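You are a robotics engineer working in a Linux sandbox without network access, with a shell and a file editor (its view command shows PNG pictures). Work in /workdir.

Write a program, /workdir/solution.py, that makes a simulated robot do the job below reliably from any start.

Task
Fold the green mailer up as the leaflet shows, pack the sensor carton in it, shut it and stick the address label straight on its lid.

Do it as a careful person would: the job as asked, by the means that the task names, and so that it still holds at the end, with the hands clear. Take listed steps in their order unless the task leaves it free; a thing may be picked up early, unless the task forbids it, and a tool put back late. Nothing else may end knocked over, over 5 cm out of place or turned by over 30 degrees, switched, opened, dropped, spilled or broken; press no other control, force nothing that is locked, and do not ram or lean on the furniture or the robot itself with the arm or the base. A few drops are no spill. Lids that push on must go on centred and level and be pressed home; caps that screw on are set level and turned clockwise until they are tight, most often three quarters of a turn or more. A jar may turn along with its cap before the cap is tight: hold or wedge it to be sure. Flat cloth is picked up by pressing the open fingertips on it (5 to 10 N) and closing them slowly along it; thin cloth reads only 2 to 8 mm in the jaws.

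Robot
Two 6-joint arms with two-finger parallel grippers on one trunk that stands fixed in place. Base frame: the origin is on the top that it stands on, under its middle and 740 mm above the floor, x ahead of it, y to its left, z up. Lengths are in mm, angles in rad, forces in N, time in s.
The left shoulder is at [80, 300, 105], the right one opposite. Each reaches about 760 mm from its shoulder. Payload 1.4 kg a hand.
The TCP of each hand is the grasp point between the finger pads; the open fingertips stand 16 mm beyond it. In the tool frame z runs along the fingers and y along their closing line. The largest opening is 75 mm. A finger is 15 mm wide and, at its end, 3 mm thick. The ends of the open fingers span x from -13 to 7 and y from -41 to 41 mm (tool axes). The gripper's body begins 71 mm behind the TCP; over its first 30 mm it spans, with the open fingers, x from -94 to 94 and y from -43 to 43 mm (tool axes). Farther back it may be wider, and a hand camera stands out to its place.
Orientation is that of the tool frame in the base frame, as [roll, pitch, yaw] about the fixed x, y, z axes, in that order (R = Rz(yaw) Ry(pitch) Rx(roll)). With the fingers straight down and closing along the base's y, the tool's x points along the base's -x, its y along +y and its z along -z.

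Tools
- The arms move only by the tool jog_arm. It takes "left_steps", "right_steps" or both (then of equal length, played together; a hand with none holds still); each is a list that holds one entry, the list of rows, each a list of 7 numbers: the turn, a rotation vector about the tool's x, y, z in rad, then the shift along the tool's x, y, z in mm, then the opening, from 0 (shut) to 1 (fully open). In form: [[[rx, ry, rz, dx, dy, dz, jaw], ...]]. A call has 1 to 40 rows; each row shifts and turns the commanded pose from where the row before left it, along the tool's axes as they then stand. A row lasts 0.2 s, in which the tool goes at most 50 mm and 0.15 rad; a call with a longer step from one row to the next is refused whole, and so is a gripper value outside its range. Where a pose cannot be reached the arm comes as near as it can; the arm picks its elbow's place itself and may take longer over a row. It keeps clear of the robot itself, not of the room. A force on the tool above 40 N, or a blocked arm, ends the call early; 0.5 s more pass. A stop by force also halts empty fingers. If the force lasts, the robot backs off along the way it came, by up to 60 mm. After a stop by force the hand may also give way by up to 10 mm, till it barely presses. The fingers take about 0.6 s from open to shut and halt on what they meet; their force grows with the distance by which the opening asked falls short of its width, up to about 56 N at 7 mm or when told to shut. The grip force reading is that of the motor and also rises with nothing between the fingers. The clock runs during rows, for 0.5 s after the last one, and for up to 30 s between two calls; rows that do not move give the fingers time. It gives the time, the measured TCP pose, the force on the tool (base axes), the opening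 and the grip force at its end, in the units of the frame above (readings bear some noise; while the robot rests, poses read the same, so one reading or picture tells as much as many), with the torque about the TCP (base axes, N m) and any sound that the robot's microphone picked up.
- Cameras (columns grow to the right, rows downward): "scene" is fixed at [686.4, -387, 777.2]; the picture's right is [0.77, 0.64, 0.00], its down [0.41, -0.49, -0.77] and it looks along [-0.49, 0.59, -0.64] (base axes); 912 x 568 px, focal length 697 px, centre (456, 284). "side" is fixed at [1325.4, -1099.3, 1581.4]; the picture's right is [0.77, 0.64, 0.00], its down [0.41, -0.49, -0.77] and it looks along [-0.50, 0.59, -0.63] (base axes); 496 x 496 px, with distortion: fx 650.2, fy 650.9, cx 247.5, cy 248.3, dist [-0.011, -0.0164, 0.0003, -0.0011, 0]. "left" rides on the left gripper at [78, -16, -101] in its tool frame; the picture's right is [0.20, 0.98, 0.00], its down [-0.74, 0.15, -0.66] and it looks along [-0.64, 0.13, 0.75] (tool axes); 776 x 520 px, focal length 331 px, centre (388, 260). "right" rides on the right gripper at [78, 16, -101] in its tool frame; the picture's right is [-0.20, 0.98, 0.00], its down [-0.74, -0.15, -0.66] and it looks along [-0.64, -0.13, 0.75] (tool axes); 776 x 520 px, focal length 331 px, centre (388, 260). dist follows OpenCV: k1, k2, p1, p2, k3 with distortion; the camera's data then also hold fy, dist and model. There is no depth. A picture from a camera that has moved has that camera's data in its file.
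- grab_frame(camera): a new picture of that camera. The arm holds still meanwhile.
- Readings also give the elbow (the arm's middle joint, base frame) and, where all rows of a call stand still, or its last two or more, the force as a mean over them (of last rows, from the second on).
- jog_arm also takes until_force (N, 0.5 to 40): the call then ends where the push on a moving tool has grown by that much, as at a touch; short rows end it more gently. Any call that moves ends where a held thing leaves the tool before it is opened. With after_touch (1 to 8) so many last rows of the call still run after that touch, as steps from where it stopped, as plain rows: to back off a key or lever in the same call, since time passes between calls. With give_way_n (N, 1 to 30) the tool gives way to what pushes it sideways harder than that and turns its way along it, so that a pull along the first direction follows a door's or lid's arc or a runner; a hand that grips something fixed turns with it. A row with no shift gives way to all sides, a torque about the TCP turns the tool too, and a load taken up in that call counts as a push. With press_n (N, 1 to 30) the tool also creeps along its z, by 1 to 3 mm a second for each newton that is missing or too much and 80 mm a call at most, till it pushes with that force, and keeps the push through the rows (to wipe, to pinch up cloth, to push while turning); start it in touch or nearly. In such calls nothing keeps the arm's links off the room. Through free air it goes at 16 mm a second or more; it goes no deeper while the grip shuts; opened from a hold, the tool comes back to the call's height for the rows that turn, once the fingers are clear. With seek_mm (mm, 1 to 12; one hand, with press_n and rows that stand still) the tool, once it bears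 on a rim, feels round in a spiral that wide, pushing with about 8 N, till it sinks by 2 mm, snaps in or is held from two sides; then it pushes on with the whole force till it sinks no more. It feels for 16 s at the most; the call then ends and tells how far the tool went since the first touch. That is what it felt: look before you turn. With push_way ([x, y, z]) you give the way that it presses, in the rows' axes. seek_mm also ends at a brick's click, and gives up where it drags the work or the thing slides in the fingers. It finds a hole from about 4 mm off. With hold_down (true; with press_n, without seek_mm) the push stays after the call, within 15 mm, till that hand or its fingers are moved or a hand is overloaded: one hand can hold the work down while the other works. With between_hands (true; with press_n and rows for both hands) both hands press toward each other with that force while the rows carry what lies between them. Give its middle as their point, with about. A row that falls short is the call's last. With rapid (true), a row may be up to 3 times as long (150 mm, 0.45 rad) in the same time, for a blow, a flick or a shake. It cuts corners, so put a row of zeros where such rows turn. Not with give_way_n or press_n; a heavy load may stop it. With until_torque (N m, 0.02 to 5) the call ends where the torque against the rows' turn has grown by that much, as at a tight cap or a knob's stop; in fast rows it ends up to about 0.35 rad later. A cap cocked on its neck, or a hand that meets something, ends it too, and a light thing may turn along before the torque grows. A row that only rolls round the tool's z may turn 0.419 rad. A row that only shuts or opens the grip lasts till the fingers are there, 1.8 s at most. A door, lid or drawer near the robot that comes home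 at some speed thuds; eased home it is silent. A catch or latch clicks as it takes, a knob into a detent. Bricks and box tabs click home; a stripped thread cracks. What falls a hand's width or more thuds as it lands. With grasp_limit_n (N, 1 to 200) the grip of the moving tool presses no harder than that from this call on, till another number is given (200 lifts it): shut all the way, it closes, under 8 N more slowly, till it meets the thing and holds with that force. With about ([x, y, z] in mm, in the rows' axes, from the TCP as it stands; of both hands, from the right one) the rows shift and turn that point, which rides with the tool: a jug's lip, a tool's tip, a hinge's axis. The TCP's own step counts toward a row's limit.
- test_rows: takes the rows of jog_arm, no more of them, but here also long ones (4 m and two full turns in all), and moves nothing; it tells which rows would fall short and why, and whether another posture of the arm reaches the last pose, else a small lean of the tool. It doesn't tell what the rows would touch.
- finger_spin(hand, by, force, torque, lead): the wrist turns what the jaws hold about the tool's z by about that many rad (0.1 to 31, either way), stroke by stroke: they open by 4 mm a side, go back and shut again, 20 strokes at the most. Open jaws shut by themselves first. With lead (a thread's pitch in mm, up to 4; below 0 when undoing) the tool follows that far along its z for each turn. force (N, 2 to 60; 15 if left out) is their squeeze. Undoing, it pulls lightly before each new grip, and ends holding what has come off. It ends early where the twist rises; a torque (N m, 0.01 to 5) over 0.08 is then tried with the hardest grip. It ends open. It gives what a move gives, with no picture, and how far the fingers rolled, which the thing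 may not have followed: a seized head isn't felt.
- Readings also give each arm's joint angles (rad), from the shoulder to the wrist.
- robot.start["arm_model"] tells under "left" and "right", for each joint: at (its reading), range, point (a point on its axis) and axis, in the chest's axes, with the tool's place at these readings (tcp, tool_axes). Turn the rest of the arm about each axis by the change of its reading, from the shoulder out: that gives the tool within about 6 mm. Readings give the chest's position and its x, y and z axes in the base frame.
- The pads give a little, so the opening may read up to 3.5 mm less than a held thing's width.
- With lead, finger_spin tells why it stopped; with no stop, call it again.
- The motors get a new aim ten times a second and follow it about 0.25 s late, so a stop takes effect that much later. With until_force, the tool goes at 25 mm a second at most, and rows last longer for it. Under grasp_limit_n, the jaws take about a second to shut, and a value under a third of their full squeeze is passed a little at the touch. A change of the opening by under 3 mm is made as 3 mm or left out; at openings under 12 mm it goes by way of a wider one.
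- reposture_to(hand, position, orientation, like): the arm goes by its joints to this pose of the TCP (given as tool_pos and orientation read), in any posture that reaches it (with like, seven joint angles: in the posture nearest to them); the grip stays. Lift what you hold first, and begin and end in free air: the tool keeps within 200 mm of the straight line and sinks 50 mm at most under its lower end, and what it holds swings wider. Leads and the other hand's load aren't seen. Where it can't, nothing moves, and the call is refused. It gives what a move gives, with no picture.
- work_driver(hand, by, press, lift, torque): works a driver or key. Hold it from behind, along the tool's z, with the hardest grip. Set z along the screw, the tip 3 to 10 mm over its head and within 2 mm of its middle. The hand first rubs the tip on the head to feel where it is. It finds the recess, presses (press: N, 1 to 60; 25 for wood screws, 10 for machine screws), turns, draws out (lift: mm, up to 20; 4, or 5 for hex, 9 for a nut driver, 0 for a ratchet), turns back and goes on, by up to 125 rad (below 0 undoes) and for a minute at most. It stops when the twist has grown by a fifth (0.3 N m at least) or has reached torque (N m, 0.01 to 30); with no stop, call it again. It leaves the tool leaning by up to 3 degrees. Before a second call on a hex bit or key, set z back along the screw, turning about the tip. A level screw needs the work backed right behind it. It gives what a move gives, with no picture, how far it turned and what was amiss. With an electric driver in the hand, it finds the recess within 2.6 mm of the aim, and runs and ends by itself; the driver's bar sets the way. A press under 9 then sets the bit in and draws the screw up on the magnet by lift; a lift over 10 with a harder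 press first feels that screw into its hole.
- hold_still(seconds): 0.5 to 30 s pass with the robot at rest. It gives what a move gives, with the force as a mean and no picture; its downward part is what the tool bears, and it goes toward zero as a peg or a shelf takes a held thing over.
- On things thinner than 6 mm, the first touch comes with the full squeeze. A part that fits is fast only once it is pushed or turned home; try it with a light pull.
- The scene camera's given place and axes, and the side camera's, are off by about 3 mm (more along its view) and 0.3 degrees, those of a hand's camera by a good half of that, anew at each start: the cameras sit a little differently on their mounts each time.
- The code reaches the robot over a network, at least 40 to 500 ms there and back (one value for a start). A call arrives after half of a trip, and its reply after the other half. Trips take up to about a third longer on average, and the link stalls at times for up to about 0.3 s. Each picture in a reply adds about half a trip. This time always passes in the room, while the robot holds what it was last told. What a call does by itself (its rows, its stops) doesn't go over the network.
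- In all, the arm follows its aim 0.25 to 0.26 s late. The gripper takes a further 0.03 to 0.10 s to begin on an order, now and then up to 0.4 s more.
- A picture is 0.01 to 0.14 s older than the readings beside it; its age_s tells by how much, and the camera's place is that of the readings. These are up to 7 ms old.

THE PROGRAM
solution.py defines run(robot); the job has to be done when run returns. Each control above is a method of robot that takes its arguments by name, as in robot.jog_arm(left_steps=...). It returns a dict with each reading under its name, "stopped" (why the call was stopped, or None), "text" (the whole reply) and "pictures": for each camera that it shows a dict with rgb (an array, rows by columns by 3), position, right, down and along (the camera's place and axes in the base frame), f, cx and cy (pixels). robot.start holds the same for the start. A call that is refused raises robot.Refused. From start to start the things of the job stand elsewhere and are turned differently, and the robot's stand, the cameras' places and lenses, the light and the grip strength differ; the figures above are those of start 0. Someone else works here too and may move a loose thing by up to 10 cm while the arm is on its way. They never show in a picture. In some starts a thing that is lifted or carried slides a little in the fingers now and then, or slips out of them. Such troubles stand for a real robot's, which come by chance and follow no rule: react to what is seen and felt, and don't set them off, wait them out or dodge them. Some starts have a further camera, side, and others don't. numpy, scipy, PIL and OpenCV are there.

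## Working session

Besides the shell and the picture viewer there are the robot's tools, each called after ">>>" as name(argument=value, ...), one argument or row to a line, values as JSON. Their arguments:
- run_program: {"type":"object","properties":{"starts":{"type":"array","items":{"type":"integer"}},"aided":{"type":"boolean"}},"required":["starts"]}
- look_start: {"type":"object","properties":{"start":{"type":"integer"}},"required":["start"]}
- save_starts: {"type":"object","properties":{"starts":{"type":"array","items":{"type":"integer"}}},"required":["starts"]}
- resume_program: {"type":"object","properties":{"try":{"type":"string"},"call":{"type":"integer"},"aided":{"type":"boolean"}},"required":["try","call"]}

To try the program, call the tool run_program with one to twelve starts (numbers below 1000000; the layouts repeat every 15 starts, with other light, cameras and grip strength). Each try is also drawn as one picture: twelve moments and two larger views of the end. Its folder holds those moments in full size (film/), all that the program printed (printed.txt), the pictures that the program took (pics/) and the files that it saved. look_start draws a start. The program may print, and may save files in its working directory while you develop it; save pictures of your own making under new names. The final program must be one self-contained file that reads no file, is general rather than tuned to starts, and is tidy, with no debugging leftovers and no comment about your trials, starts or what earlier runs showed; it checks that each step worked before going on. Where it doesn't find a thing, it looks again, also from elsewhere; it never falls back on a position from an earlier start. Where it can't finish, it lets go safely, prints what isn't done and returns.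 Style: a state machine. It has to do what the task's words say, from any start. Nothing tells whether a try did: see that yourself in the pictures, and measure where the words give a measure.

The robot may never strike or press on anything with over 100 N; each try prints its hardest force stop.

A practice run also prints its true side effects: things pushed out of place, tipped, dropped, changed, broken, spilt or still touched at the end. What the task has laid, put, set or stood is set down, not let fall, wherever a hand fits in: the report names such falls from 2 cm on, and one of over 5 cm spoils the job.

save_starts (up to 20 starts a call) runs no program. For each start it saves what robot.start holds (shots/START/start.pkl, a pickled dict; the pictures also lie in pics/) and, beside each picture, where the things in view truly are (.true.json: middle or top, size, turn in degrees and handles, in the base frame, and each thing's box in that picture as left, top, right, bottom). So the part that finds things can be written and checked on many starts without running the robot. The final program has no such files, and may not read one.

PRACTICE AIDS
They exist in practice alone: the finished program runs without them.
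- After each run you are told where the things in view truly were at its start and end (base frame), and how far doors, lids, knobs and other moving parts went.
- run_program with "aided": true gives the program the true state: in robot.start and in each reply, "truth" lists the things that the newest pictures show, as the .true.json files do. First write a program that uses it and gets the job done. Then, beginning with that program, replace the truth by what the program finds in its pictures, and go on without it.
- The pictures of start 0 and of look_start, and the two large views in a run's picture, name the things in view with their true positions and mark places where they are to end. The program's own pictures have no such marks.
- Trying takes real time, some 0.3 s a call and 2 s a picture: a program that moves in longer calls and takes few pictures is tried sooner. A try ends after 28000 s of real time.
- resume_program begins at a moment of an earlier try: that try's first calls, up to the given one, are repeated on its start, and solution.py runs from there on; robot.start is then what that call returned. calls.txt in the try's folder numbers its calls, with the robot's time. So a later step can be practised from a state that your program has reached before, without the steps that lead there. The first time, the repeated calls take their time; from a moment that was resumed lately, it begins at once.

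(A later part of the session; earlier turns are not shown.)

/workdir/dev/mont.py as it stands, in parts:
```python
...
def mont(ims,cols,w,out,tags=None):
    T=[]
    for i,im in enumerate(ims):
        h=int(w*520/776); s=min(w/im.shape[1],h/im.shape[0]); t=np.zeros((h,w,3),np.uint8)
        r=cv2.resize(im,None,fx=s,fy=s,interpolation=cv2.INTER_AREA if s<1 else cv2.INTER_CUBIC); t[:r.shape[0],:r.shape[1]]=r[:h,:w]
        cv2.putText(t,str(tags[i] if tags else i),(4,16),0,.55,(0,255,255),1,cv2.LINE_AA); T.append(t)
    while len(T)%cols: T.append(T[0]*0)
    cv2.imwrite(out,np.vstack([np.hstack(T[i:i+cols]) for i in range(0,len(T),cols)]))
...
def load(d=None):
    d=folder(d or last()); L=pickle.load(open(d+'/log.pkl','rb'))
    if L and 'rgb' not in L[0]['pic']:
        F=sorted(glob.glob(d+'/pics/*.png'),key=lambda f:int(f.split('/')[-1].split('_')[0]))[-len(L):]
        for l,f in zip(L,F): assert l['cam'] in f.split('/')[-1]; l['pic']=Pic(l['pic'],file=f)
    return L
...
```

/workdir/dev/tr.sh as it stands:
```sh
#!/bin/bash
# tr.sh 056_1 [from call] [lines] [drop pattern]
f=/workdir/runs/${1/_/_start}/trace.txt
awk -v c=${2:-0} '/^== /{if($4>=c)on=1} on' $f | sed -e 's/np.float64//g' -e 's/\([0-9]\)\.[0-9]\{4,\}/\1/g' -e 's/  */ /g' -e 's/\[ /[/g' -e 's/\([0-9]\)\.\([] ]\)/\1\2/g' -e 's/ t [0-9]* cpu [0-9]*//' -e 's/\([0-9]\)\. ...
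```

```bash
cd /workdir/dev; ./tr.sh 058_0 0 90
```

```text
== pack_carton call 369 carton [209 177 16 ] yaw -90 tilt 0 z [0, 32]
 found the carton scene pics 2 2 [124 -120 88 ] true ([125, -120, 16], 89)
 pack the carton (-15,1,-90,8,-4) l [217 120 82 ] F[-1 -1 1] gap 75/0 | [335 6 -180]
 over (([1,8,4]),True_) l [8 1 92] F[1 -1 -1] gap 54/28 | [335 6 -180]
 down l [-1 1 31] F[-1 -1 -1] gap 54/27 | [335 6 -180]
== pack_carton call 393 carton [-2 -2 19] yaw -90 tilt 0 z [3, 35]
 found the carton left pics 8 8 [341 3 90] true ([337, 8, 19], 90)
== fold_flaps call 393 carton [-2 -2 19] yaw -90 tilt 0 z [3, 35]
 wings (34,) | [335 6 -180]
 together l [-57 -109 137] F[1 0 1] gap 23/0 | [335 6 -180]
 r [-62 111 134] F[1 0 0] gap 23/0 | [335 6 -180]
 together l [-57 -110 138] F[0 0 0] gap 2/56 | [335 5 -179]
 r [-60 111 134] F[0 0 1] gap 1/56 | [335 5 -179]
 together l [7 -98 138] F[1 1 1] gap 1/56 w+=143 | [341 -20 -146]
 r [-64 46 136] F[-1 -2 0] gap 2/56 w+=143 | [341 -20 -146]
 together l [-60 -81 138] F[-2 0 0] gap 1/56 w+=89 w-=-4 | [340 -27 -176]
 r [-33 111 136] F[0 0 0] gap 1/56 w+=89 w-=-4 | [340 -27 -176]
 together l [-60 -81 139] F[-1 0 -1] gap 16/0 w+=89 | [340 -27 -176]
 r [-33 110 136] F[0 0 0] gap 1/56 w+=89 | [340 -27 -176]
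 together l [-59 -81 139] F[1 0 0] gap 1/56 w+=88 w-=-3 | [341 -27 -177]
 r [-33 110 136] F[1 0 0] gap 1/56 w+=88 w-=-3 | [341 -27 -177]
 together l [-27 -51 141] F[-1 2 1] gap 1/56 w+=88 w-=82 | [341 -27 -177]
 r [-33 110 136] F[0 0 0] gap 1/56 w+=88 w-=82 | [341 -27 -177]
 together l [-37 -70 140] F[-1 2 0] gap 1/56 w+=88 w-=46 | [342 -26 -178]
 r [-33 111 136] F[-1 -1 0] gap 1/56 w+=88 w-=46 | [342 -26 -178]
 leans l [4 -100 117] F[0 -2 8] gap 1/56 w+=84 LI=27 w-=44 | [342 -27 -177] 1 c412
 look 12 r 229/250 2s err [0 -1 -1] LI+4 w-+3
 look 14 r 230/250 2s err [0 -1 0] w-+4
 fold the tuck flap (1,32,47,1) r [-42 32 200] F[2 0 1] gap 56/0 w+=84 LI=27 w-=45 | [341 -26 -178] 1 c419
 tuck 7 r 44 f 2 r [-17 33 195] F[0 0 -1] gap 55/0 w+=84 LI=27 w-=45 TU=3 | [339 -26 -179]
 tuck 13 r 44 f 2 r [-13 33 193] F[2 0 2] gap 55/0 w+=84 LI=27 w-=46 TU=6 | [338 -25 -180]
 tuck 16 r 44 f 3 r [-11 33 192] F[1 -2 2] gap 55/0 w+=84 LI=27 w-=46 TU=8 | [338 -25 -180]
 tuck 19 r 44 f 4 r [-9 33 190] F[2 0 5] gap 55/0 w+=84 LI=27 w-=46 TU=12 | [338 -25 -180]
 tuck 22 r 44 f 5 r [-8 33 189] F[2 -1 6] gap 55/0 w+=84 LI=27 w-=46 TU=14 | [338 -25 -180]
 tuck 26 r 44 f 6 r [-6 33 187] F[3 -1 6] gap 55/0 w+=84 LI=27 w-=46 TU=18 | [338 -25 -180]
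 tuck 35 r 44 f 7 r [-1 33 181] F[1 -1 4] gap 55/0 w+=84 LI=27 w-=46 TU=30 | [338 -25 -180]
 tuck 48 r 43 f 6 r [2 33 171] F[1 0 5] gap 56/0 w+=84 LI=27 w-=46 TU=46 | [338 -25 -180]
 tuck 53 r 31 f 7 r [-7 33 166] F[1 0 6] gap 55/0 w+=84 LI=27 w-=46 TU=53 | [338 -25 -180]
 tuck 53 r 26 f 8 r [-12 31 165] F[0 0 8] gap 56/0 w+=84 LI=27 w-=46 TU=54 | [338 -25 -180]
 tuck 56 r 25 f 9 r [-12 33 164] F[0 1 8] gap 55/0 w+=84 LI=27 w-=46 TU=56 | [338 -25 -180]
 tuck 56 r 23 f 11 r [-14 34 164 ] F[1 0 9] gap 55/0 w+=84 LI=27 w-=46 TU=58 | [338 -25 -180]
 tuck 65 r 27 f 11 r [-10 34 160 ] F[0 0 9] gap 56/0 w+=84 LI=27 w-=46 TU=68 | [338 -25 -180]
 tuck 103 r 34 f 8 r [-8 41 138] F[-2 1 4] gap 56/1 w+=84 LI=28 w-=46 TU=109 | [338 -25 -180]
 pinched r [-10 36 126] F[1 0 2] gap 21/2 w+=84 LI=28 w-=46 TU=152 | [340 -24 -179]
 together l [17 -77 104] F[0 2 2] gap 1/56 w+=86 LI=36 w-=89 TU=152 | [343 -24 -178]
 r [-4 36 117] F[0 -2 6] gap 21/3 w+=86 LI=36 w-=89 TU=152 | [343 -24 -178]
 together l [66 -77 111] F[1 1 -1] gap 16/0 w+=86 LI=36 w-=86 TU=152 | [343 -24 -178]
 r [-3 36 117] F[0 0 4] gap 21/2 w+=86 LI=36 w-=86 TU=152 | [343 -24 -178]
 shut r [21 35 83] F[1 0 4] gap 45/3 w+=88 LI=58 w-=88 TU=125 | [343 -23 -177]
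 off r [52 72 114] F[0 1 -1] gap 48/1 w+=87 LI=41 w-=87 TU=112 | [316 -58 -180]
 look 16 lr 393/443 7s err [1 -2 0] LI+4
== press_home call 443
 look 19 r 228/241 1s err [1 0 0] be--3 w++7
 press the lid home (0,70,-135) r [-23 0 143] F[0 1 1] gap 0/0 w+=86 LI=36 w-=86 TU=91 | [315 -61 179]
 down r [27 5 67] F[1 -2 11] gap 0/0 w+=89 LI=86 w-=89 TU=59 | [307 -61 179]
 pressed r [27 6 65] F[0 -2 17] gap 0/0 w+=89 LI=86 w-=89 TU=52 | [307 -61 179]
 off r [32 2 93] F[0 -1 -1] gap 0/0 w+=88 LI=70 w-=88 TU=68 | [299 -63 178]
 look 21 r 314/325 2s err [1 -2 0] be--3 w++5 LI+4
== press_home call 454
 look 23 r 368/385 2s err [1 -2 0] be--3 w++3
 press the lid home (0,70,180) r [12 1 113] F[1 0 0] gap 0/0 w+=88 LI=68 w-=88 TU=68 | [299 -63 178]
 down r [29 4 67] F[0 0 14] gap 0/0 w+=89 LI=86 w-=89 TU=53 | [299 -63 178]
 pressed r [30 5 66] F[0 0 18] gap 0/0 w+=89 LI=87 w-=89 TU=46 | [299 -63 178]
 off r [32 3 91 ] F[0 -1 -1] gap 0/0 w+=88 LI=73 w-=88 TU=60 | [297 -64 178]
 look 25 r 375/405 3s err [1 -1 0] be--3 LI+3
== press_home call 463
 look 27 r 363/378 2s err [1 -1 0] be--3 w+-3 w--3
 press the lid home (0,70,180) r [18 0 108] F[-1 -1 0] gap 0/0 w+=88 LI=63 w-=88 TU=60 | [297 -64 178]
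 down r [30 5 67] F[0 0 12] gap 0/0 w+=89 LI=86 w-=89 TU=49 | [296 -64 178]
 pressed r [31 5 66] F[-1 -1 18] gap 0/0 w+=89 LI=87 w-=89 TU=42 | [296 -64 178]
 off r [31 2 92] F[1 -2 0] gap 0/0 w+=88 LI=72 w-=88 TU=56 | [294 -64 178]
 look 29 r 373/396 2s err [1 -1 0] be--3 w+-5 w--4
== press_home call 472
 look 31 r 384/398 1s err [1 -2 0] be--3 w+-6 w--6
 press the lid home (0,70,180) r [17 -1 110] F[-2 -1 -2] gap 0/0 w+=88 LI=63 w-=88 TU=57 | [293 -64 178]
 down r [31 6 67] F[0 -1 11] gap 0/0 w+=89 LI=86 w-=89 TU=46 | [292 -64 178]
 pressed r [31 6 66 ] F[-1 -2 20] gap 0/0 w+=89 LI=87 w-=89 TU=39 | [292 -64 178]
 off r [31 2 92 ] F[-1 -2 -1] gap 0/0 w+=88 LI=73 w-=88 TU=54 | [291 -63 178]
 look 33 r 383/404 2s err [0 -2 0] be--3 w+-8 w--7
== press_home call 481
 look 35 r 384/400 2s err [1 -2 0] be--3 w+-8 w--9 BAD
 press the lid home (0,70,180) r [19 2 109] F[1 0 1] gap 0/0 w+=88 LI=63 w-=88 TU=54 | [291 -63 178]
 down r [31 5 67] F[0 0 10] gap 0/0 w+=89 LI=86 w-=89 TU=45 | [289 -63 178]
 pressed r [31 6 66] F[-2 -2 20] gap 0/0 w+=89 LI=87 w-=89 TU=38 | [289 -63 178]
 off r [32 4 91] F[0 0 -1] gap 0/0 w+=88 LI=73 w-=88 TU=54 | [287 -64 178]
 look 37 r 375/396 2s err [0 -1 0] be--3 w+-9 w--10 BAD
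== press_home call 490
 look 39 r 399/412 3s err [1 -1 0] be--3 w+-8 w--12 BAD
 press the lid home (0,70,180) r [17 1 109] F[-2 -2 -1] gap 0/0 w+=88 LI=63 w-=88 TU=54 | [287 -64 178]
 down r [30 6 67] F[0 0 12] gap 0/0 w+=89 LI=87 w-=89 TU=44 | [285 -63 178]
```

```bash
cd /workdir/dev; ./tr.sh 059_6 0 50
```

```text
== survey call 0
 found the carton scene pics 1 1 [139 -119 92 ] true ([138, -123, 16], 91)
 found the label left pics 1 7 [115 538 0 78 ] true ([119, 547, 75], 91)
 edge 404 carton err [3 0] label err [-1 -1]
== lift_front call 39
 slide the blank (0,90,180) l [-34 0 48] F[1 0 0] gap 0/45 | [209 215 8]
 slid l [104 -21 1] F[-5 0 7] gap 0/44 | [321 211 7]
== lift_front call 47
 lift the front wall (45,45,-1) l [83 42 37 ] F[-2 1 -1] gap 75/0 | [324 211 7]
 pressed l [86 43 -7 ] F[-2 -1 17] gap 75/0 | [324 211 7]
 pressed l [82 44 -7] F[0 -1 19] gap 75/0 | [324 211 7]
 pinched l [80 43 -6] F[1 -1 19] gap 67/8 | [324 210 7]
 swung l [59 44 14] F[6 1 15] gap 53/10 FR=53 | [313 208 7]
== lift_front call 62
 lift the front wall (-25,45,-1) l [75 -24 70] F[-1 1 -1] gap 74/0 FR=27 | [307 206 8]
 pressed l [79 -27 1] F[0 -1 19] gap 74/0 FR=27 | [307 206 8]
 pinched l [75 -27 1] F[-1 0 18] gap 66/9 FR=27 | [307 206 8]
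 swung l [62 -27 18] F[5 0 17] gap 46/10 FR=74 | [302 205 7]
== lift_front call 74
== turn_round call 74
 drag the mailer (((86,-55),20,1),(74),14) l [98 -55 59] F[0 -1 1] gap 35/0 FR=40 | [296 204 7]
 wedged l [82 -56 21 ] F[0 1 4] gap 13/5 FR=50 | [298 204 7]
 dragged 14 of 14 l [-51 -61 30] F[-1 1 2] gap 2/58 FR=87 | [313 86 -179]
== turn_round call 87
== stand_front call 87
 look 37 r 177/257 6s err [0 -1 0] FR-9 BAD
 fold the front wall (((86,30),40,-1),(50)) r [101 32 54] F[-1 0 0] gap 19/0 FR=49 | [324 86 179]
 TEXT 96 None ['heard: thud, thud']
Trying again to fold the front wall: the fingers missed a panel.
 look 39 l 0/106 5s err [-192 -37 0] FR+11 BAD
 look 41 r 0/155 5s err [-192 -37 0] FR+11 BAD
== stand_front call 105
 look 43 r 0/88 6s err [-192 -37 0] FR+11 BAD
Trying again to fold the front wall: lost sight of the mailer.
 look 45 l 0/193 4s err [-192 -37 0] FR+11 BAD
 look 47 r 0/154 5s err [-192 -37 0] FR+11 BAD
== stand_front call 117
 look 49 r 0/101 5s err [-192 -37 0] FR+11 BAD
Trying again to fold the front wall: lost sight of the mailer.
 look 51 l 0/199 4s err [-192 -37 0] FR+11 BAD
 look 53 r 0/181 5s err [-192 -37 0] FR+11 BAD
== stand_front call 129
 look 55 r 0/85 3s err [-192 -37 0] FR+11 BAD
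Trying again to fold the front wall: lost sight of the mailer.
 look 57 l 0/123 5s err [-192 -37 0] FR+11 BAD
 look 59 r 0/180 4s err [-192 -37 0] FR+11 BAD
== stand_front call 141
Not done: could not fold the front wall, nor do what comes after that.
```

```bash
cd /workdir/runs; for d in 058_start0 059_start*; do echo $d $(stat -c '%y' $d/* | sort | sed -n '1p;$p' | cut -c12-19) $(grep '^== ' $d/trace.txt | tail -1 | cut -c1-60); done; cd ../dev; ./tr.sh 059_1 0 400 '^ around|^ take|^ gripped|^ together|^ r |^ tuck|^ down|^ pressed' | sed -n '1,200p' | cut -c1-150
```

```text
058_start0 00:00:00 03:54:45 == press_home call 607 t 1430 cpu 119
059_start1 00:00:00 04:31:42 == stick_label call 573 t 1494 cpu 216
059_start2 00:00:00 04:30:01 == press_home call 579 t 1438 cpu 206
059_start3 00:00:00 04:33:03 == stick_label call 619 t 1482 cpu 226
059_start6 00:00:00 04:04:24 == stand_front call 141 t 397 cpu 121
== survey call 0
 found the carton right pics 1 2 [134 -113 92 ] true ([136, -116, 16], 91)
 found the label scene pics 2 2 [116 552 0 75 ] true ([124, 554, 75], 91)
 edge 392 carton err [-2 0] label err [-4 0]
== lift_front call 28
 slide the blank (90,50,180) r [-35 -19 42 ] F[-1 -2 0] gap 0/45 | [199 242 13]
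 slid r [106 -37 3] F[-4 -1 7] gap 0/44 | [295 251 14]
== lift_front call 35
 lift the front wall (-25,45,-1) l [82 -22 37] F[0 0 0] gap 75/0 | [296 251 14]
 pinched l [82 -25 -7 ] F[0 0 16] gap 65/8 FR=2 | [296 251 14]
 swung l [59 -25 17] F[4 1 18] gap 52/7 FR=53 | [284 247 13]
== lift_front call 51
 slide the blank (0,90,180) l [-33 2 48 ] F[0 1 0] gap 21/0 FR=27 | [280 245 13]
 slid l [8 -10 1] F[-3 0 6] gap 0/45 FR=27 | [311 243 13]
== lift_front call 58
 lift the front wall (-25,45,-1) l [77 -23 70 ] F[-1 0 0] gap 75/0 FR=27 | [311 243 13]
 pinched l [76 -26 0] F[0 1 16] gap 67/6 FR=27 | [312 243 13]
 swung l [58 -26 16] F[3 1 17] gap 46/9 FR=75 | [302 240 11]
== lift_front call 71
== turn_round call 71
 drag the mailer (((86,-55),10,1),(75),14) l [98 -54 58] F[-3 0 0] gap 36/0 FR=41 | [297 240 11]
 wedged l [87 -54 18] F[2 0 3] gap 18/5 FR=40 | [298 239 11]
 dragged 14 of 14 l [-69 -89 35] F[-2 3 2] gap 2/58 FR=87 | [307 90 -178]
== turn_round call 84
== stand_front call 84
 fold the front wall (((86,30),40,-1),(49)) r [102 28 57 ] F[0 0 1] gap 18/0 FR=49 | [317 89 -180]
 over r [32 29 19 ] F[-4 0 4] gap 2/58 FR=139 fe+=-3 fe-=-3 | [317 90 -179]
== stand_front call 98
== lift_back call 98
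 hold the base down ((15,-55),150,80,-135) l [17 -59 51] F[0 0 0] gap 0/45 FR=80 | [314 87 179]
 pins l [16 -56 1] F[-1 0 24] gap 0/45 FR=80 | [314 87 179]
 raise the back wall (((-180,103),0,1),15,0) r [-182 142 9] F[1 -1 0] gap 25/0 FR=80 | [314 87 179]
 up r [-80 103 121] F[4 -3 0] gap 2/59 FR=80 BA=76 | [312 86 178]
== lift_back call 119
== stand_back call 121
 holds l [58 -47 38] F[-1 1 17] gap 2/59 FR=89 BA=36 | [331 79 -180]
== stand_back call 134
 fold the back wall (((-180,103),15,1),(13),-12) r [-151 139 76 ] F[-2 0 0] gap 24/0 FR=89 BA=36 | [331 79 -180]
 held r [-16 104 112] F[-1 -3 14] gap 2/59 FR=90 BA=34 w+=13 LI=2 | [331 79 -180]
 alone r [-15 104 111] F[-1 -3 14] gap 2/59 FR=82 BA=104 w+=13 LI=2 | [331 80 -180]
 over r [33 103 83] F[-1 -1 8] gap 2/59 FR=82 BA=137 be+=-2 w+=-8 | [331 82 -179]
 trimmed r [33 102 81] F[0 -2 8] gap 2/59 FR=82 BA=139 be+=-6 w+=-8 | [332 83 -179]
 returned r [-55 102 123] F[-1 0 0] gap 2/59 FR=82 BA=83 | [312 85 -180] 1 c156
== stand_back call 160
== fold_ears call 160
 holds l [59 -49 39] F[0 1 17] gap 2/55 FR=89 BA=80 | [333 53 -179]
== fold_ears call 172
 fold an ear (148,(([-10,15,40,58,62,72]),([51,44,49,50,48,42]),([-48,-73,-108,-1 r [-90 142 37 ] F[-1 1 0] gap 0/0 FR=89 BA=80 | [333 52 -179]
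 swept r [-40 48 29] F[-2 0 -1] gap 0/0 FR=89 BA=71 be+=150 | [333 52 -179]
 trimmed r [-33 52 19] F[0 0 0] gap 0/0 FR=89 BA=71 be+=144 | [333 52 -179]
 look 58 r 334/349 2s err [-4 0 0] w+-5
== fold_ears call 184
 fold an ear (148,([[-5,-5,-5,-5,-5,-5],[50,50,50,50,50,50],[180,180,180,180,180, r [80 143 44] F[0 0 0] gap 0/0 FR=89 BA=71 be+=83 | [333 52 -179]
 swept r [40 50 16] F[1 -1 1] gap 0/0 FR=89 fe+=165 BA=71 be+=83 | [334 52 -179]
 trimmed r [29 54 15] F[-1 0 0] gap 0/0 FR=89 fe+=150 BA=71 be+=83 | [334 52 -179]
 look 62 r 337/364 2s err [-4 0 0] fe+-5
== fold_ears call 196
 look 64 r 498/528 3s err [-5 0 0] w+-3
 holds r [60 43 35] F[0 1 17] gap 2/48 FR=88 fe+=88 BA=71 be+=83 | [334 -52 -179]
 look 66 214/233 1s err [-4 0 0] w+-3
== fold_ears call 211
 look 67 l 180/201 2s err [-4 -1 0] w+-3
 fold an ear (148,(([-10,15,40,58,62,72]),([51,44,49,50,48,42]),([-48,-73,-108,-1 l [-100 -138 30] F[0 -1 0] gap 0/0 FR=88 fe+=88 BA=71 be+=83 | [334 
 swept l [-42 -48 30] F[-1 1 0] gap 0/0 FR=88 fe+=88 BA=69 be+=83 be-=151 | [334 -52 -179]
 trimmed l [-36 -52 20 ] F[0 0 0] gap 0/0 FR=88 fe+=88 BA=69 be+=83 be-=146 | [334 -52 -179]
== fold_ears call 223
 look 71 l 345/388 2s err [-4 0 0] fe+-4
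 fold an ear (148,([[-20,-20,-20,-20,-20,-20],[50,50,50,50,50,50],[180,180,180,18 l [92 -132 45] F[0 1 0] gap 0/0 FR=88 fe+=88 BA=69 be+=83 be-=84 | [
 swept l [38 -49 20] F[3 1 0] gap 0/0 FR=88 fe+=88 fe-=158 BA=69 be+=83 be-=84 | [334 -52 -179]
 trimmed l [28 -54 15] F[-1 0 0] gap 0/0 FR=88 fe+=88 fe-=146 BA=69 be+=83 be-=84 | [334 -52 -179]
 look 73 l 322/365 3s err [-3 -1 0] fe+-4
== fold_ears call 235
== lock_sides call 235
 look 75 l 355/378 3s err [-4 -2 0] fe+-4
 tip the mailer (((88,-55),0,1),) l [62 -59 70] F[0 0 -1] gap 18/0 FR=83 fe+=88 fe-=85 BA=69 be+=83 be-=84 | [334 -52 -179]
 tipped l [57 -91 50] F[0 -1 4] gap 2/53 FR=88 fe+=88 fe-=85 o-=52 BA=69 be+=83 be-=84 | [333 -18 -179] 52 c247
 look 77 l 310/343 3s err [-4 -1 0] fe+-4 w+-3
== lock_sides call 252
 look 79 r 464/498 3s err [-4 0 0] w+-3
 holds r [60 41 38] F[1 -1 15] gap 2/59 FR=88 fe+=88 fe-=84 o-=27 BA=69 be+=83 be-=84 | [334 -52 -180]
 look 81 263/286 1s err [-4 0 0 ] w+-3
== lock_sides call 262
 look 82 l 176/197 2s err [-4 -1 0 ] w+-3
 fold the back wall (((-180,-103),-15,-1),(12),0) l [-94 -143 121] F[0 1 1] gap 23/0 FR=88 fe+=88 fe-=84 o-=27 BA=69 be+=83 be-=84 | [334 -52 -180]
 held l [-54 -101 121] F[3 0 9] gap 1/59 FR=88 fe+=88 fe-=84 o-=24 BA=90 be+=83 be-=84 LI=-3 w-=12 | [334 -52 -180]
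 returned l [-58 -102 124] F[2 -1 1] gap 1/59 FR=88 fe+=88 fe-=84 o-=24 BA=90 be+=83 be-=84 LI=-2 | [334 -52 -180]
 look 84 l 171/203 3s err [-3 0 0] be--4 w+-3
== lock_sides call 279
 look 86 l 215/265 3s err [-3 -2 0] fe++3
 roll up a side ((27,10,13,-1),35) l [24 -229 28] F[1 0 1] gap 13/0 FR=88 fe+=88 fe-=84 o-=24 BA=82 be+=83 be-=84 | [334 -52 -180]
 rolled l [25 -80 27] F[0 -1 1] gap 24/1 FR=88 fe+=88 fe-=89 o-=89 t-=63 i-=95 BA=82 be+=83 be-=89 | [334 -52 -180]
 shut l [26 -86 25] F[0 1 2] gap 8/59 FR=88 fe+=88 BA=83 be+=83 | [334 -52 -180]
 TEXT 293 None ['heard: click, click']
 look 88 l 282/309 3s err [-3 -2 0] fe++3 BA-4
== lock_sides call 298
 tip the mailer (((88,55),-10,-1),) r [65 59 70] F[-1 -1 -1] gap 18/0 FR=88 fe+=88 BA=88 be+=83 | [334 -51 -180]
 tipped r [56 91 48] F[1 1 5] gap 2/59 FR=89 fe+=88 o+=52 BA=88 be+=85 | [334 -85 -180] 52 c310
== lock_sides call 315
 holds l [58 -43 37] F[0 -4 17] gap 2/59 FR=89 fe+=88 o+=26 BA=88 be+=83 | [333 55 179] 1 c326
 look 96 94/99 1s err [-7 -3 -2] BA-3 BAD
== lock_sides call 327
 roll up a side ((17,0,28,1),35) r [29 225 28] F[0 0 2] gap 13/0 FR=89 fe+=88 o+=26 BA=88 be+=83 | [333 55 -180] 1 c332
 rolled r [15 78 29 ] F[0 1 2] gap 24/1 FR=88 fe+=89 o+=89 t+=98 i+=58 BA=88 be+=89 | [333 56 -180] 1 c335
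 shut r [15 83 27] F[0 1 3] gap 8/59 | [334 56 -180]
 TEXT 340 None ['heard: click, click']
== lock_sides call 345
== pack_carton call 345 carton [194 175 16 ] yaw -88 tilt 0 z [0, 32]
 look 101 l 346/402 2s err [-3 -1 0] TU-4
 found the carton right pics 103 104 [132 -115 91 ] true ([136, -116, 16], 91)
 look 104 r 369/384 1s err [-3 -1 0] TU-4
 pack the carton (0,-1,-90,8,-4) r [196 119 71] F[0 -1 1] gap 75/0 | [329 9 -179]
 look 106 r 170/180 1s err [-3 -1 0] TU-4
 over (([2,-5.,-2]),True_) r [9 0 97] F[-1 -2 -2] gap 54/28 | [329 9 -179]
 look 108 r 232/240 1s err [-3 -2 0 ] TU-4
== pack_carton call 372 carton [0 -2 19] yaw -91 tilt 0 z [3, 35]
 found the carton right pics 110 110 [326 11 90 ] true ([329, 11, 19], 90)
== fold_flaps call 372 carton [0 -2 19] yaw -91 tilt 0 z [3, 35]
 wings (22,) | [329 9 -179]
 look 110 l 170/191 1s err [-3 -2 0] TU-4
 look 112 r 170/189 1s err [-3 -2 0] TU-4
 leans l [1 -100 115] F[-2 1 11] gap 1/59 w+=84 LI=27 w-=48 | [336 -26 -180]
 look 114 r 333/339 1s err [-4 -1 0] LI+3
 fold the tuck flap (1,32,47,1) r [-41 31 201] F[0 -1 0] gap 56/0 w+=84 LI=27 w-=48 | [336 -26 -180]
 pinched r [-11 34 130 ] F[2 0 4] gap 21/2 w+=84 LI=28 w-=48 TU=148 | [337 -26 179]
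 shut r [29 36 74] F[1 0 3] gap 45/3 w+=88 LI=70 w-=88 TU=111 | [340 -28 179]
 off r [57 76 107] F[0 1 0] gap 51/0 w+=88 LI=70 w-=88 TU=104 | [336 -30 178]
 look 118 lr 532/585 2s err [-4 -2 0] w++3 LI-6
== press_home call 422
 look 121 l 429/452 1s err [-3 -1 0] fe--3 w++3 w--3
 press the lid home (0,70,135) l [6 1 129] F[-1 0 1] gap 0/46 w+=88 LI=62 w-=88 TU=104 | [336 -30 178]
 off l [33 -1 95] F[0 0 0] gap 0/45 w+=89 LI=91 w-=89 TU=89 | [333 -29 177]
 look 123 l 528/538 1s err [-3 -2 0] fe--3 LI-7 w--4 TU+3
== press_home call 433
 look 125 r 459/473 1s err [-4 -1 0] fe--3 LI-7 w--4 TU+3
 press the lid home (0,85,-135) r [24 1 95] F[-1 -2 -1] gap 0/0 w+=89 LI=91 w-=89 TU=89 | [333 -29 177]
 off r [33 1 89] F[1 1 0] gap 0/0 w+=89 LI=91 w-=89 TU=89 | [333 -29 177]
 look 127 r 494/516 2s err [-4 -1 0] fe--4 LI-5 w--4 TU+3
== press_home call 443
== stick_label call 443
 found the label left pics 130 130 [119 552 1 84 ] true ([124, 554, 75], 91)
 under (30,70) l [213 -574 78 ] F[0 0 0] gap 58/0 w+=89 LI=91 w-=89 TU=89 | [333 -29 177]
 peeled l [287 -570 203] F[1 0 0] gap 0/25 w+=89 LI=91 w-=89 TU=89 | [333 -29 177]
 look 130 r 321/341 1s err [-4 -1 0] fe--4 be-+3 LI-4 w--5 TU+3
 label (([0.,16,-13]),False_) l [14 19 131 ] F[-1 -1 0] gap 0/25 w+=89 LI=91 w-=89 TU=89 | [333 -29 177]
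Trying again to stick the label on the lid: the label is not in the fingers.
 look 132 l 505/561 1s err [-4 -1 0 ] fe--4 be-+3 LI-7 w--5
 look 134 r 651/668 1s err [-4 -1 0] fe--4 be-+3 LI-5 w--5
== stick_label call 472
Trying again to stick the label on the lid: did not find the label.
 look 147 l 504/558 1s err [-4 -2 0 ] fe--4 be-+3 w+-4 LI-7 w--5
 look 149 r 664/680 1s err [-4 -1 0] fe--5 be-+3 w+-7 LI-5 w--6
== stick_label call 507
Trying again to stick the label on the lid: did not find the label.
 look 162 l 512/566 1s err [-4 -1 0 ] fe--5 be-+4 w+-9 LI-7 w--6
 look 164 r 660/677 1s err [-4 -1 0] fe--5 be-+4 w+-12 LI-5 w--8 BAD
== stick_label call 542
Trying again to stick the label on the lid: did not find the label.
 look 175 l 513/572 1s err [-4 -1 0] fe--5 be-+4 w+-14 LI-7 w--7 BAD
 look 177 r 658/677 1s err [-4 -1 0] fe--5 be-+4 w+-17 LI-5 w--9 BAD
== stick_label call 573
Not done: could not stick the label on the lid, nor do what comes after that.
```

```bash
cd /workdir/dev; ./tr.sh 059_3 0 400 '^ around|^ take|^ gripped|^ together|^ r |^ down|^ pressed|^ look.*[^D]$|^ swept|^ trimmed|^ fold an ear|^ holds|^ tip|^ roll|^==' | cut -c1-150 | head -70; cat mont.py
```

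```text
 found the carton right pics 1 2 [126 -115 92 ] true ([130, -105, 16], 91)
 found the label left pics 2 9 [111 570 5 86 ] true ([112, 565, 75], 91)
 edge 400 carton err [0 0] label err [-2 1]
 slide the blank (-90,70,0) l [-34 9 46] F[2 2 0] gap 0/46 | [219 241 -26]
 slid l [93 68 0] F[-4 0 4] gap 0/46 | [327 237 -27]
 lift the front wall (0,45,1) l [82 0 40] F[1 0 0] gap 74/0 | [330 237 -27]
 pinched l [79 1 -7] F[0 0 14] gap 67/12 | [331 237 -27]
 swung l [60 2 14] F[4 -2 17] gap 50/5 FR=61 | [323 241 -26]
 drag the mailer (((86,55),-30,1),(79),12) l [97 54 56] F[-1 1 0] gap 38/0 FR=32 | [316 244 -25]
 wedged l [91 55 20] F[0 -1 4] gap 22/9 FR=36 | [317 243 -25]
 dragged 12 of 12 l [45 -226 44 ] F[2 -1 3] gap 2/45 FR=82 | [322 77 -179] 1 c78
 fold the front wall (((86,0),40,-1),(46)) r [105 -5 54] F[1 0 1] gap 19/0 FR=47 | [328 79 -179]
 over r [31 2 18] F[-5 0 5] gap 2/60 fe+=-3 FR=139 fe-=-3 | [331 79 -178]
 hold the base down ((27,-55),150,80,-135) l [31 -57 50] F[1 0 0] gap 0/2 FR=81 | [323 70 -176]
 pins l [31 -56 2] F[-1 -1 24] gap 0/2 FR=81 | [323 70 -176]
 raise the back wall (((-180,103),0,1),15,15) r [-180 143 11] F[-1 0 0] gap 24/0 FR=81 | [323 70 -176]
 wedged r [-180 103 -1] F[2 0 2] gap 4/7 FR=81 w+=9 LI=-2 | [323 70 -176]
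 up r [-73 105 122] F[5 -3 1] gap 2/53 FR=81 BA=74 w+=14 LI=3 | [321 69 -177]
 fold the back wall (((-180,103),15,1),(4),-12) r [-154 139 79] F[1 0 1] gap 19/0 FR=90 BA=35 w+=4 | [333 77 179]
Trying again to fold the back wall: the fingers missed a panel.
 TEXT 143 None ['right hand out of reach, approached as far as the arm can: row 5 (row 5: joint 4 at its end (1 is at the shoulder); short by 17 mm an
 fold the back wall (((-180,103),15,1),(3),-12) r [-155 141 79] F[-3 2 0] gap 19/0 FR=90 BA=36 w+=4 | [334 79 179]
 held r [-19 103 111] F[-1 -1 14] gap 2/53 FR=90 BA=106 w+=4 | [334 79 179]
 alone r [-19 103 111] F[-2 -2 13] gap 2/54 FR=82 BA=106 w+=5 | [333 79 179]
 over r [34 103 79] F[-1 -2 9] gap 2/54 FR=82 be+=-2 BA=138 w+=-9 LI=2 | [333 78 -180]
 returned r [-56 103 124 ] F[-1 0 0] gap 2/54 FR=82 BA=82 | [318 80 -179] 2 c190
 look 63 110/137 5s err [-12 2 4] FR+7 BAD
 fold the back wall (((-180,-103),-30,-1),(7),0) l [-101 -142 119] F[-3 -1 -1] gap 23/0 fe+=86 FR=89 be+=84 fe-=85 BA=68 o-=27 be-=84 | [341 -51 -180]
 held l [-54 -103 122] F[2 -1 10] gap 2/60 fe+=86 FR=88 be+=84 fe-=84 BA=90 o-=26 be-=84 LI=-3 w-=8 | [341 -51 -180]
 returned l [-58 -102 126] F[3 -1 2] gap 2/60 fe+=86 FR=89 be+=84 fe-=84 BA=91 o-=25 be-=84 LI=-3 | [341 -51 -180]
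 shut l [20 -85 25] F[0 0 2] gap 8/60 fe+=86 FR=88 be+=84 BA=82 | [341 -50 -180]
 look 96 l 341/373 3s err [0 0 0] t--17 be--6 w-+6 i--57 BAD
 look 98 l 437/475 2s err [0 -1 0] t--16 be--6 w-+6 i--56 BAD
 shut l [22 -84 29] F[0 1 -1] gap 8/60 fe+=86 FR=88 be+=84 BA=83 | [341 -49 -180]
 TEXT 348 None ['heard: click, click']
 shut r [26 87 27] F[0 0 6] gap 8/59 | [337 52 179]
 TEXT 396 None ['heard: click, click']
 found the carton scene pics 115 115 [129 -104 92] true ([130, -105, 16], 91)
 pack the carton (-15,1,-90,8,-4) l [209 105 80] F[0 0 1] gap 74/0 | [337 7 -179]
 over (([2,6,4]),True_) l [13 3 92] F[-1 1 -1] gap 54/29 | [337 7 -179]
 found the carton left pics 121 121 [340 4 90 ] true ([338, 8, 19], 90)
 wings (34,) | [336 7 -179]
 leans l [0 -101 116] F[0 -1 8] gap 1/60 w+=85 LI=26 w-=47 | [343 -26 -180]
 fold the tuck flap (1,32,47,1) r [-45 33 201] F[0 0 -1] gap 55/0 w+=85 LI=26 w-=47 | [344 -26 -180]
 tuck 8 r 42 f 2 r [-18 32 194] F[3 0 1] gap 55/0 w+=85 LI=26 TU=6 w-=47 | [344 -26 -180]
 tuck 10 r 43 f 3 r [-17 32 194] F[3 1 2] gap 55/0 w+=85 LI=26 TU=8 w-=47 | [344 -26 -180]
 tuck 14 r 42 f 4 r [-15 32 193] F[3 0 4] gap 55/0 w+=85 LI=26 TU=10 w-=47 | [344 -26 -180]
 tuck 17 r 43 f 5 r [-13 32 192] F[1 1 2] gap 55/0 w+=85 LI=26 TU=12 w-=46 | [344 -26 -180]
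 tuck 21 r 43 f 6 r [-10 32 189] F[3 -1 4] gap 55/0 w+=85 LI=27 TU=14 w-=46 | [344 -26 -180]
 tuck 25 r 43 f 7 r [-8 32 187] F[3 0 6] gap 55/0 w+=85 LI=27 TU=18 w-=46 | [344 -26 -180]
 tuck 34 r 43 f 7 r [-4 33 181] F[4 2 6] gap 55/0 w+=85 LI=27 TU=30 w-=46 | [344 -26 -180]
 tuck 47 r 41 f 7 r [0 33 172] F[2 0 5] gap 55/0 w+=85 LI=27 TU=45 w-=46 | [344 -26 -180]
 tuck 62 r 40 f 6 r [1 35 162] F[0 -1 5] gap 55/0 w+=85 LI=27 TU=62 w-=46 | [344 -26 -180]
 tuck 76 r 37 f 6 r [0 36 152] F[1 0 5] gap 56/1 w+=85 LI=27 TU=78 w-=46 | [344 -26 -180]
 tuck 85 r 34 f 6 r [-3 36 148] F[-1 -1 5] gap 53/1 w+=85 LI=27 TU=87 w-=46 | [344 -26 -180]
 tuck 99 r 33 f 6 r [-6 36 142] F[-3 -1 4] gap 50/1 w+=85 LI=27 TU=102 w-=46 | [344 -26 -180]
 tuck 115 r 30 f 5 r [-13 36 137] F[-4 -1 3] gap 50/1 w+=85 LI=27 TU=116 w-=46 | [345 -26 -179]
 pinched r [-12 33 135] F[-1 -2 4] gap 21/2 w+=85 LI=27 TU=143 w-=44 | [348 -26 -178] 1 c465
 shut r [31 34 76] F[-2 -1 3] gap 43/2 w+=88 LI=70 TU=109 w-=88 | [348 -25 -180]
 off r [56 74 112] F[0 1 -1] gap 50/0 w+=88 LI=64 TU=104 w-=88 | [349 -24 -180]
 press the lid home (0,70,135) l [9 0 128] F[0 0 0] gap 0/0 w+=88 LI=64 TU=104 w-=88 | [349 -24 -180]
 off l [33 -2 96] F[1 0 -1] gap 0/0 w+=89 LI=91 TU=88 w-=88 | [340 -19 -180]
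 found the label left pics 137 137 [107 565 0 84 ] true ([112, 565, 75], 91)
 under (30,60) l [212 -584 81] F[0 -1 0] gap 57/0 w+=89 LI=91 TU=88 w-=88 | [340 -19 -180]
 peeled l [265 -585 192] F[0 -1 -1] gap 0/33 w+=89 LI=91 TU=88 w-=88 | [340 -19 -180]
 label (([-6,22.,-13]),False_) l [14 20 132] F[0 0 0] gap 0/33 w+=89 LI=91 TU=88 w-=88 | [340 -19 -180]
Trying again to stick the label on the lid: the label is not in the fingers.
 look 141 r 508/529 1s err [0 0 0] w++5 be--4 LI+9 TU+3 BAD
Trying again to stick the label on the lid: did not find the label.
 look 154 l 548/591 1s err [0 0 0] w++5 be--5 LI+18 TU+3 BAD
import sys,pickle,cv2,numpy as np,glob
def mont(ims,cols,w,out,tags=None):
    T=[]
    for i,im in enumerate(ims):
        h=int(w*520/776); s=min(w/im.shape[1],h/im.shape[0]); t=np.zeros((h,w,3),np.uint8)
        r=cv2.resize(im,None,fx=s,fy=s,interpolation=cv2.INTER_AREA if s<1 else cv2.INTER_CUBIC); t[:r.shape[0],:r.shape[1]]=r[:h,:w]
        cv2.putText(t,str(tags[i] if tags else i),(4,16),0,.55,(0,255,255),1,cv2.LINE_AA); T.append(t)
    while len(T)%cols: T.append(T[0]*0)
    cv2.imwrite(out,np.vstack([np.hstack(T[i:i+cols]) for i in range(0,len(T),cols)]))
def last(k=-1): return sorted(glob.glob('/workdir/runs/*'))[k]
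class Pic(dict):
    def __missing__(s,k): return cv2.imread(s['file'])[...,::-1].copy()
def folder(d): return d if d.startswith('/') else glob.glob('/workdir/runs/'+(d.replace('_','_start') if '_' in d and 'start' not in d else d+'*'))[0]
def load(d=None):
    d=folder(d or last()); L=pickle.load(open(d+'/log.pkl','rb'))
    if L and 'rgb' not in L[0]['pic']:
        F=sorted(glob.glob(d+'/pics/*.png'),key=lambda f:int(f.split('/')[-1].split('_')[0]))[-len(L):]
        for l,f in zip(L,F): assert l['cam'] in f.split('/')[-1]; l['pic']=Pic(l['pic'],file=f)
    return L
if __name__=='__main__':
    a=sys.argv[1:]; L=load(a[0] if a and a[0]!='-' else None)
    cols=int(a[1]) if len(a)>1 else 3; w=int(a[2]) if len(a)>2 else 500
    idx=eval(a[3]) if len(a)>3 else range(len(L))
    mont([np.ascontiguousarray(L[i]['pic']['rgb'][...,::-1]) for i in idx],cols,w,'/workdir/v/m.png',[f"{i} {L[i]['tag']}" for i in idx])
```

```bash
cd /workdir/dev; ./tr.sh 059_2 0 400 '^ around|^ take|^ gripped|^ together|^ r |^ down|^ pressed|^ look.*[^D]$|^ swept|^ trimmed|^ holds|^ tip|^ roll|^==' | cut -c1-150 | head -75
```

```text
 found the carton scene pics 1 1 [83 -92 90 ] true ([91, -84, 16], 90)
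 found the label scene pics 1 1 [82 582 0 75 ] true ([87, 586, 75], 90)
 edge 344 carton err [3 -2] label err [3 0]
 slide the blank (-90,70,0) l [-34 8 46] F[0 1 0] gap 0/40 | [215 319 -21]
 slid l [16 22 3] F[-3 2 10] gap 0/40 | [252 314 -21]
 lift the front wall (45,45,1) l [82 43 38] F[-2 -1 0] gap 74/0 | [255 314 -21]
 pinched l [79 46 -4] F[0 -1 19] gap 69/7 | [255 314 -21]
 swung l [65 46 23 ] F[5 -3 17] gap 52/15 FR=57 | [248 318 -20]
 lift the front wall (45,38,1) l [74 46 72] F[-1 -1 0] gap 75/0 FR=30 | [245 320 -20]
 pinched l [73 46 3] F[0 0 17] gap 67/9 FR=30 | [245 319 -20]
 swung l [63 45 17] F[2 -2 17] gap 43/4 FR=78 | [240 322 -20]
 drag the mailer (((86,55),-30,1),(66),12) l [84 55 65] F[1 0 0] gap 26/0 FR=67 | [233 324 -20]
 dragged 12 of 12 l [41 -228 33] F[2 0 0] gap 2/54 FR=85 fe-=-26 | [253 152 -179]
 fold the front wall (((86,30),30,-1),(68)) r [84 34 64] F[0 -1 0] gap 19/0 FR=68 fe-=-26 | [252 152 -179] 1 c77
 over r [30 27 18] F[-1 1 5] gap 2/46 FR=140 fe+=-4 fe-=-22 | [256 152 -178]
 look 35 l 409/417 2s err [7 0 0] BAD
 hold the base down ((15,-55),150,80,-135) l [18 -57 47] F[1 0 1] gap 0/42 FR=80 fe-=-22 | [255 150 -180]
 pins l [19 -56 0] F[-1 0 25] gap 0/41 FR=80 fe-=-22 | [255 150 -180]
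 raise the back wall (((-180,103),0,1),15,0) r [-185 141 10] F[0 -1 1] gap 25/0 FR=80 fe-=-22 | [255 150 -180]
 up r [-81 103 121] F[4 -3 2] gap 2/54 FR=80 fe-=-22 BA=75 LI=2 | [254 150 -180]
 fold the back wall (((-180,103),30,1),(13),-12) r [-155 138 83] F[2 1 0] gap 24/0 FR=93 fe-=-22 BA=36 | [274 153 -180]
 TEXT 133 stopped in row 19 (right hand): the arm was blocked; the commanded pose is now the measured one []
 held r [-16 104 118] F[0 0 0] gap 2/54 FR=94 fe-=-22 BA=100 LI=6 w+=14 | [271 153 -180] 1 c133
 alone r [-18 106 118 ] F[1 -1 1] gap 2/54 FR=83 fe-=-22 BA=101 LI=6 w+=8 | [283 156 174] 1 c137
 over r [38 106 80] F[-1 -1 10] gap 2/54 FR=82 fe-=-22 BA=138 be+=-4 w+=-8 | [276 153 -180]
 returned r [-54 103 122] F[0 0 0] gap 2/54 FR=82 fe-=-22 BA=85 | [258 155 -179]
 fold an ear (148,(([-10,15,40,58,62,72]),([51,44,49,50,48,42]),([-48,-73,-108,-1 r [-96 137 35] F[0 0 0] gap 0/5 FR=89 fe-=-22 BA=79 | [280 136 -180]
 fold an ear (148,([[-20,-20,-20,-20,-20,-20],[65,65,65,65,65,65],[180,180,180,18 r [87 125 52] F[1 1 1] gap 0/5 FR=89 fe-=-22 BA=69 be+=84 | [280 136
 TEXT 188 None ['left hand out of reach, approached as far as the arm can: row 29 (row 29: joint 4 at its end (1 is at the shoulder); short by 11 mm a
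Trying again to fold the ears in: the left arm met something on its way.
 fold an ear (148,(([-10,15,40,58,62,72]),([51,44,49,50,48,42]),([-48,-73,-108,-1 l [-99 -136 25] F[0 1 0] gap 0/15 FR=87 fe+=85 fe-=-22 BA=68 be+=84 
 fold an ear (148,([[-20,-20,-20,-20,-20,-20],[50,50,50,50,50,50],[180,180,180,18 l [99 -111 43] F[1 1 0] gap 0/15 FR=87 fe+=85 fe-=-22 BA=69 be+=84 b
 fold the back wall (((-180,-103),-15,-1),(0),0) l [-101 -140 118] F[1 1 0] gap 18/0 FR=87 fe+=85 fe-=84 o-=26 BA=69 be+=84 be-=85 | [280 -122 -180]
 held l [-60 -103 122] F[1 1 9] gap 2/54 FR=87 fe+=85 fe-=84 o-=26 BA=90 be+=84 be-=85 LI=-3 | [280 -122 -180]
 returned l [-57 -102 125 ] F[3 -1 2] gap 2/54 FR=87 fe+=85 fe-=84 o-=26 BA=91 be+=84 be-=85 LI=-3 | [280 -122 -180]
 shut l [26 -86 24] F[0 -1 0] gap 8/53 FR=87 fe+=85 BA=83 be+=84 LI=-3 | [280 -122 -180]
 TEXT 293 None ['heard: click, click']
 shut r [15 85 29] F[-2 0 5] gap 8/31 | [278 124 -180]
 TEXT 339 None ['heard: click, click']
 found the carton left pics 102 102 [92 -91 90 ] true ([91, -84, 16], 90)
 pack the carton (-15,1,-90,8,4) l [204 93 76] F[1 0 1] gap 74/0 | [289 2 -180]
 over (([0.,-2,3]),True_) l [17 -1 97] F[0 -1 0] gap 54/26 | [289 2 -180]
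 found the carton left pics 108 108 [289 0 91 ] true ([283, 3, 19], 91)
 wings (34,) | [288 2 -180]
 leans l [-1 -101 117 ] F[1 0 8] gap 2/54 LI=27 w-=49 w+=83 | [299 -27 179]
 fold the tuck flap (1,32,47,1) r [-38 32 204] F[0 -1 1] gap 55/0 LI=27 w-=49 w+=83 | [299 -27 179]
 tuck 6 r 38 f 2 r [-18 31 190] F[3 -1 2] gap 55/0 LI=27 w-=49 w+=83 TU=5 | [299 -27 179]
 tuck 9 r 38 f 3 r [-17 31 190] F[2 -1 1] gap 55/0 LI=27 w-=49 w+=83 TU=8 | [299 -27 179]
 tuck 14 r 38 f 4 r [-14 31 188] F[3 -1 4] gap 55/0 LI=27 w-=49 w+=83 TU=11 | [299 -27 179]
 tuck 17 r 38 f 5 r [-12 32 187] F[5 0 5] gap 55/0 LI=27 w-=49 w+=83 TU=13 | [299 -27 179]
 tuck 21 r 38 f 6 r [-10 32 185] F[2 -2 6] gap 55/0 LI=28 w-=49 w+=83 TU=16 | [299 -27 179]
 tuck 29 r 38 f 6 r [-7 32 181] F[4 0 6] gap 55/0 LI=28 w-=49 w+=83 TU=26 | [299 -27 179]
 tuck 40 r 37 f 6 r [-3 32 174] F[2 0 5] gap 55/0 LI=28 w-=49 w+=83 TU=38 | [299 -27 179]
 tuck 61 r 40 f 5 r [3 34 161 ] F[1 0 4] gap 55/0 LI=28 w-=49 w+=83 TU=62 | [299 -27 179]
 tuck 81 r 39 f 4 r [3 35 147] F[-1 0 5] gap 56/0 LI=28 w-=49 w+=83 TU=82 | [299 -27 179]
 tuck 97 r 36 f 3 r [0 35 139] F[0 -1 4] gap 53/1 LI=28 w-=49 w+=83 TU=97 | [299 -27 179]
 tuck 109 r 35 f 3 r [-4 34 134 ] F[-2 -1 2] gap 50/1 LI=28 w-=49 w+=83 TU=109 | [300 -27 179]
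 pinched r [-10 32 128] F[-1 -2 5] gap 21/2 LI=28 w-=48 w+=83 TU=149 | [300 -27 179]
 shut r [28 34 72 ] F[2 2 3] gap 43/2 LI=72 w-=88 w+=88 TU=116 | [303 -29 179]
 off r [54 74 108] F[0 1 0] gap 49/0 LI=53 w-=88 w+=88 TU=89 | [293 -44 177]
 press the lid home (0,70,-135) r [-6 0 138] F[0 1 0] gap 0/19 LI=49 w-=88 w+=88 TU=89 | [290 -45 175]
 off r [34 2 92] F[0 0 0] gap 0/18 LI=71 w-=88 w+=88 TU=62 | [284 -45 176]
 press the lid home (0,70,180) r [16 -1 113] F[0 1 1] gap 0/18 LI=71 w-=88 w+=88 TU=62 | [284 -45 176]
 off r [34 3 93] F[-1 -2 0] gap 0/18 LI=72 w-=88 w+=88 TU=57 | [283 -45 176]
 press the lid home (0,70,180) r [18 0 112] F[-1 -1 -1] gap 0/18 LI=72 w-=88 w+=88 TU=57 | [283 -45 176]
 off r [35 1 94] F[0 0 -1] gap 0/19 LI=72 w-=88 w+=88 TU=54 | [282 -45 176]
 press the lid home (0,70,180) r [20 0 112] F[1 2 0] gap 0/18 LI=72 w-=88 w+=88 TU=54 | [282 -45 176]
 off r [33 2 92] F[-2 0 -1] gap 0/18 LI=73 w-=88 w+=88 TU=53 | [282 -45 176]
 look 135 r 401/420 1s err [4 0 0] be--3 w--7 w+-11 BAD
 press the lid home (0,70,180) r [20 -1 110] F[0 -1 -1] gap 0/18 LI=64 w-=88 w+=88 TU=53 | [282 -45 176]
 off r [33 3 92] F[1 -1 -1] gap 0/19 LI=73 w-=88 w+=88 TU=53 | [281 -45 176]
 look 137 r 388/416 1s err [4 0 0] be--3 w--9 w+-13 BAD
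 look 139 r 388/401 1s err [4 0 0] be--4 w--9 w+-13 BAD
 press the lid home (0,70,180) r [19 0 114 ] F[-1 -1 -1] gap 0/19 LI=72 w-=88 w+=88 TU=53 | [281 -45 176]
 off r [34 2 93] F[0 -1 -1] gap 0/18 LI=73 w-=88 w+=88 TU=51 | [281 -45 176]
```

```bash
cd /workdir/dev; python3 mont.py 059_6 2 640 "[35,36,37,38]"; cp ../v/m.png ../v/m1.png; python3 - <<'P'
import mont,cv2,numpy as np
a=mont.load('059_1'); b=mont.load('059_3')
print([(i,l['cam']) for i,l in enumerate(b) if 134<i<141])
ims=[a[129],a[130],b[136],b[137]]
mont.mont([np.ascontiguousarray(l['pic']['rgb'][...,::-1]) for l in ims],2,700,'/workdir/v/m.png')
P
grep -n "look 3[3-7]" ../runs/059_start6/trace.txt | cut -c1-150
```

```text
[(135, 'scene'), (136, 'left'), (137, 'right'), (138, 'scene'), (139, 'left'), (140, 'scene')]
34:   look 33 l 376/391 2s err [2.6 0.5 0.1]
40:   look 35 l 162/197 2s err [ 1.  -2.5  0.1]
43:   look 37 r 177/257 6s err [ 0.9 -1.8  0.2] FR-9 BAD
```

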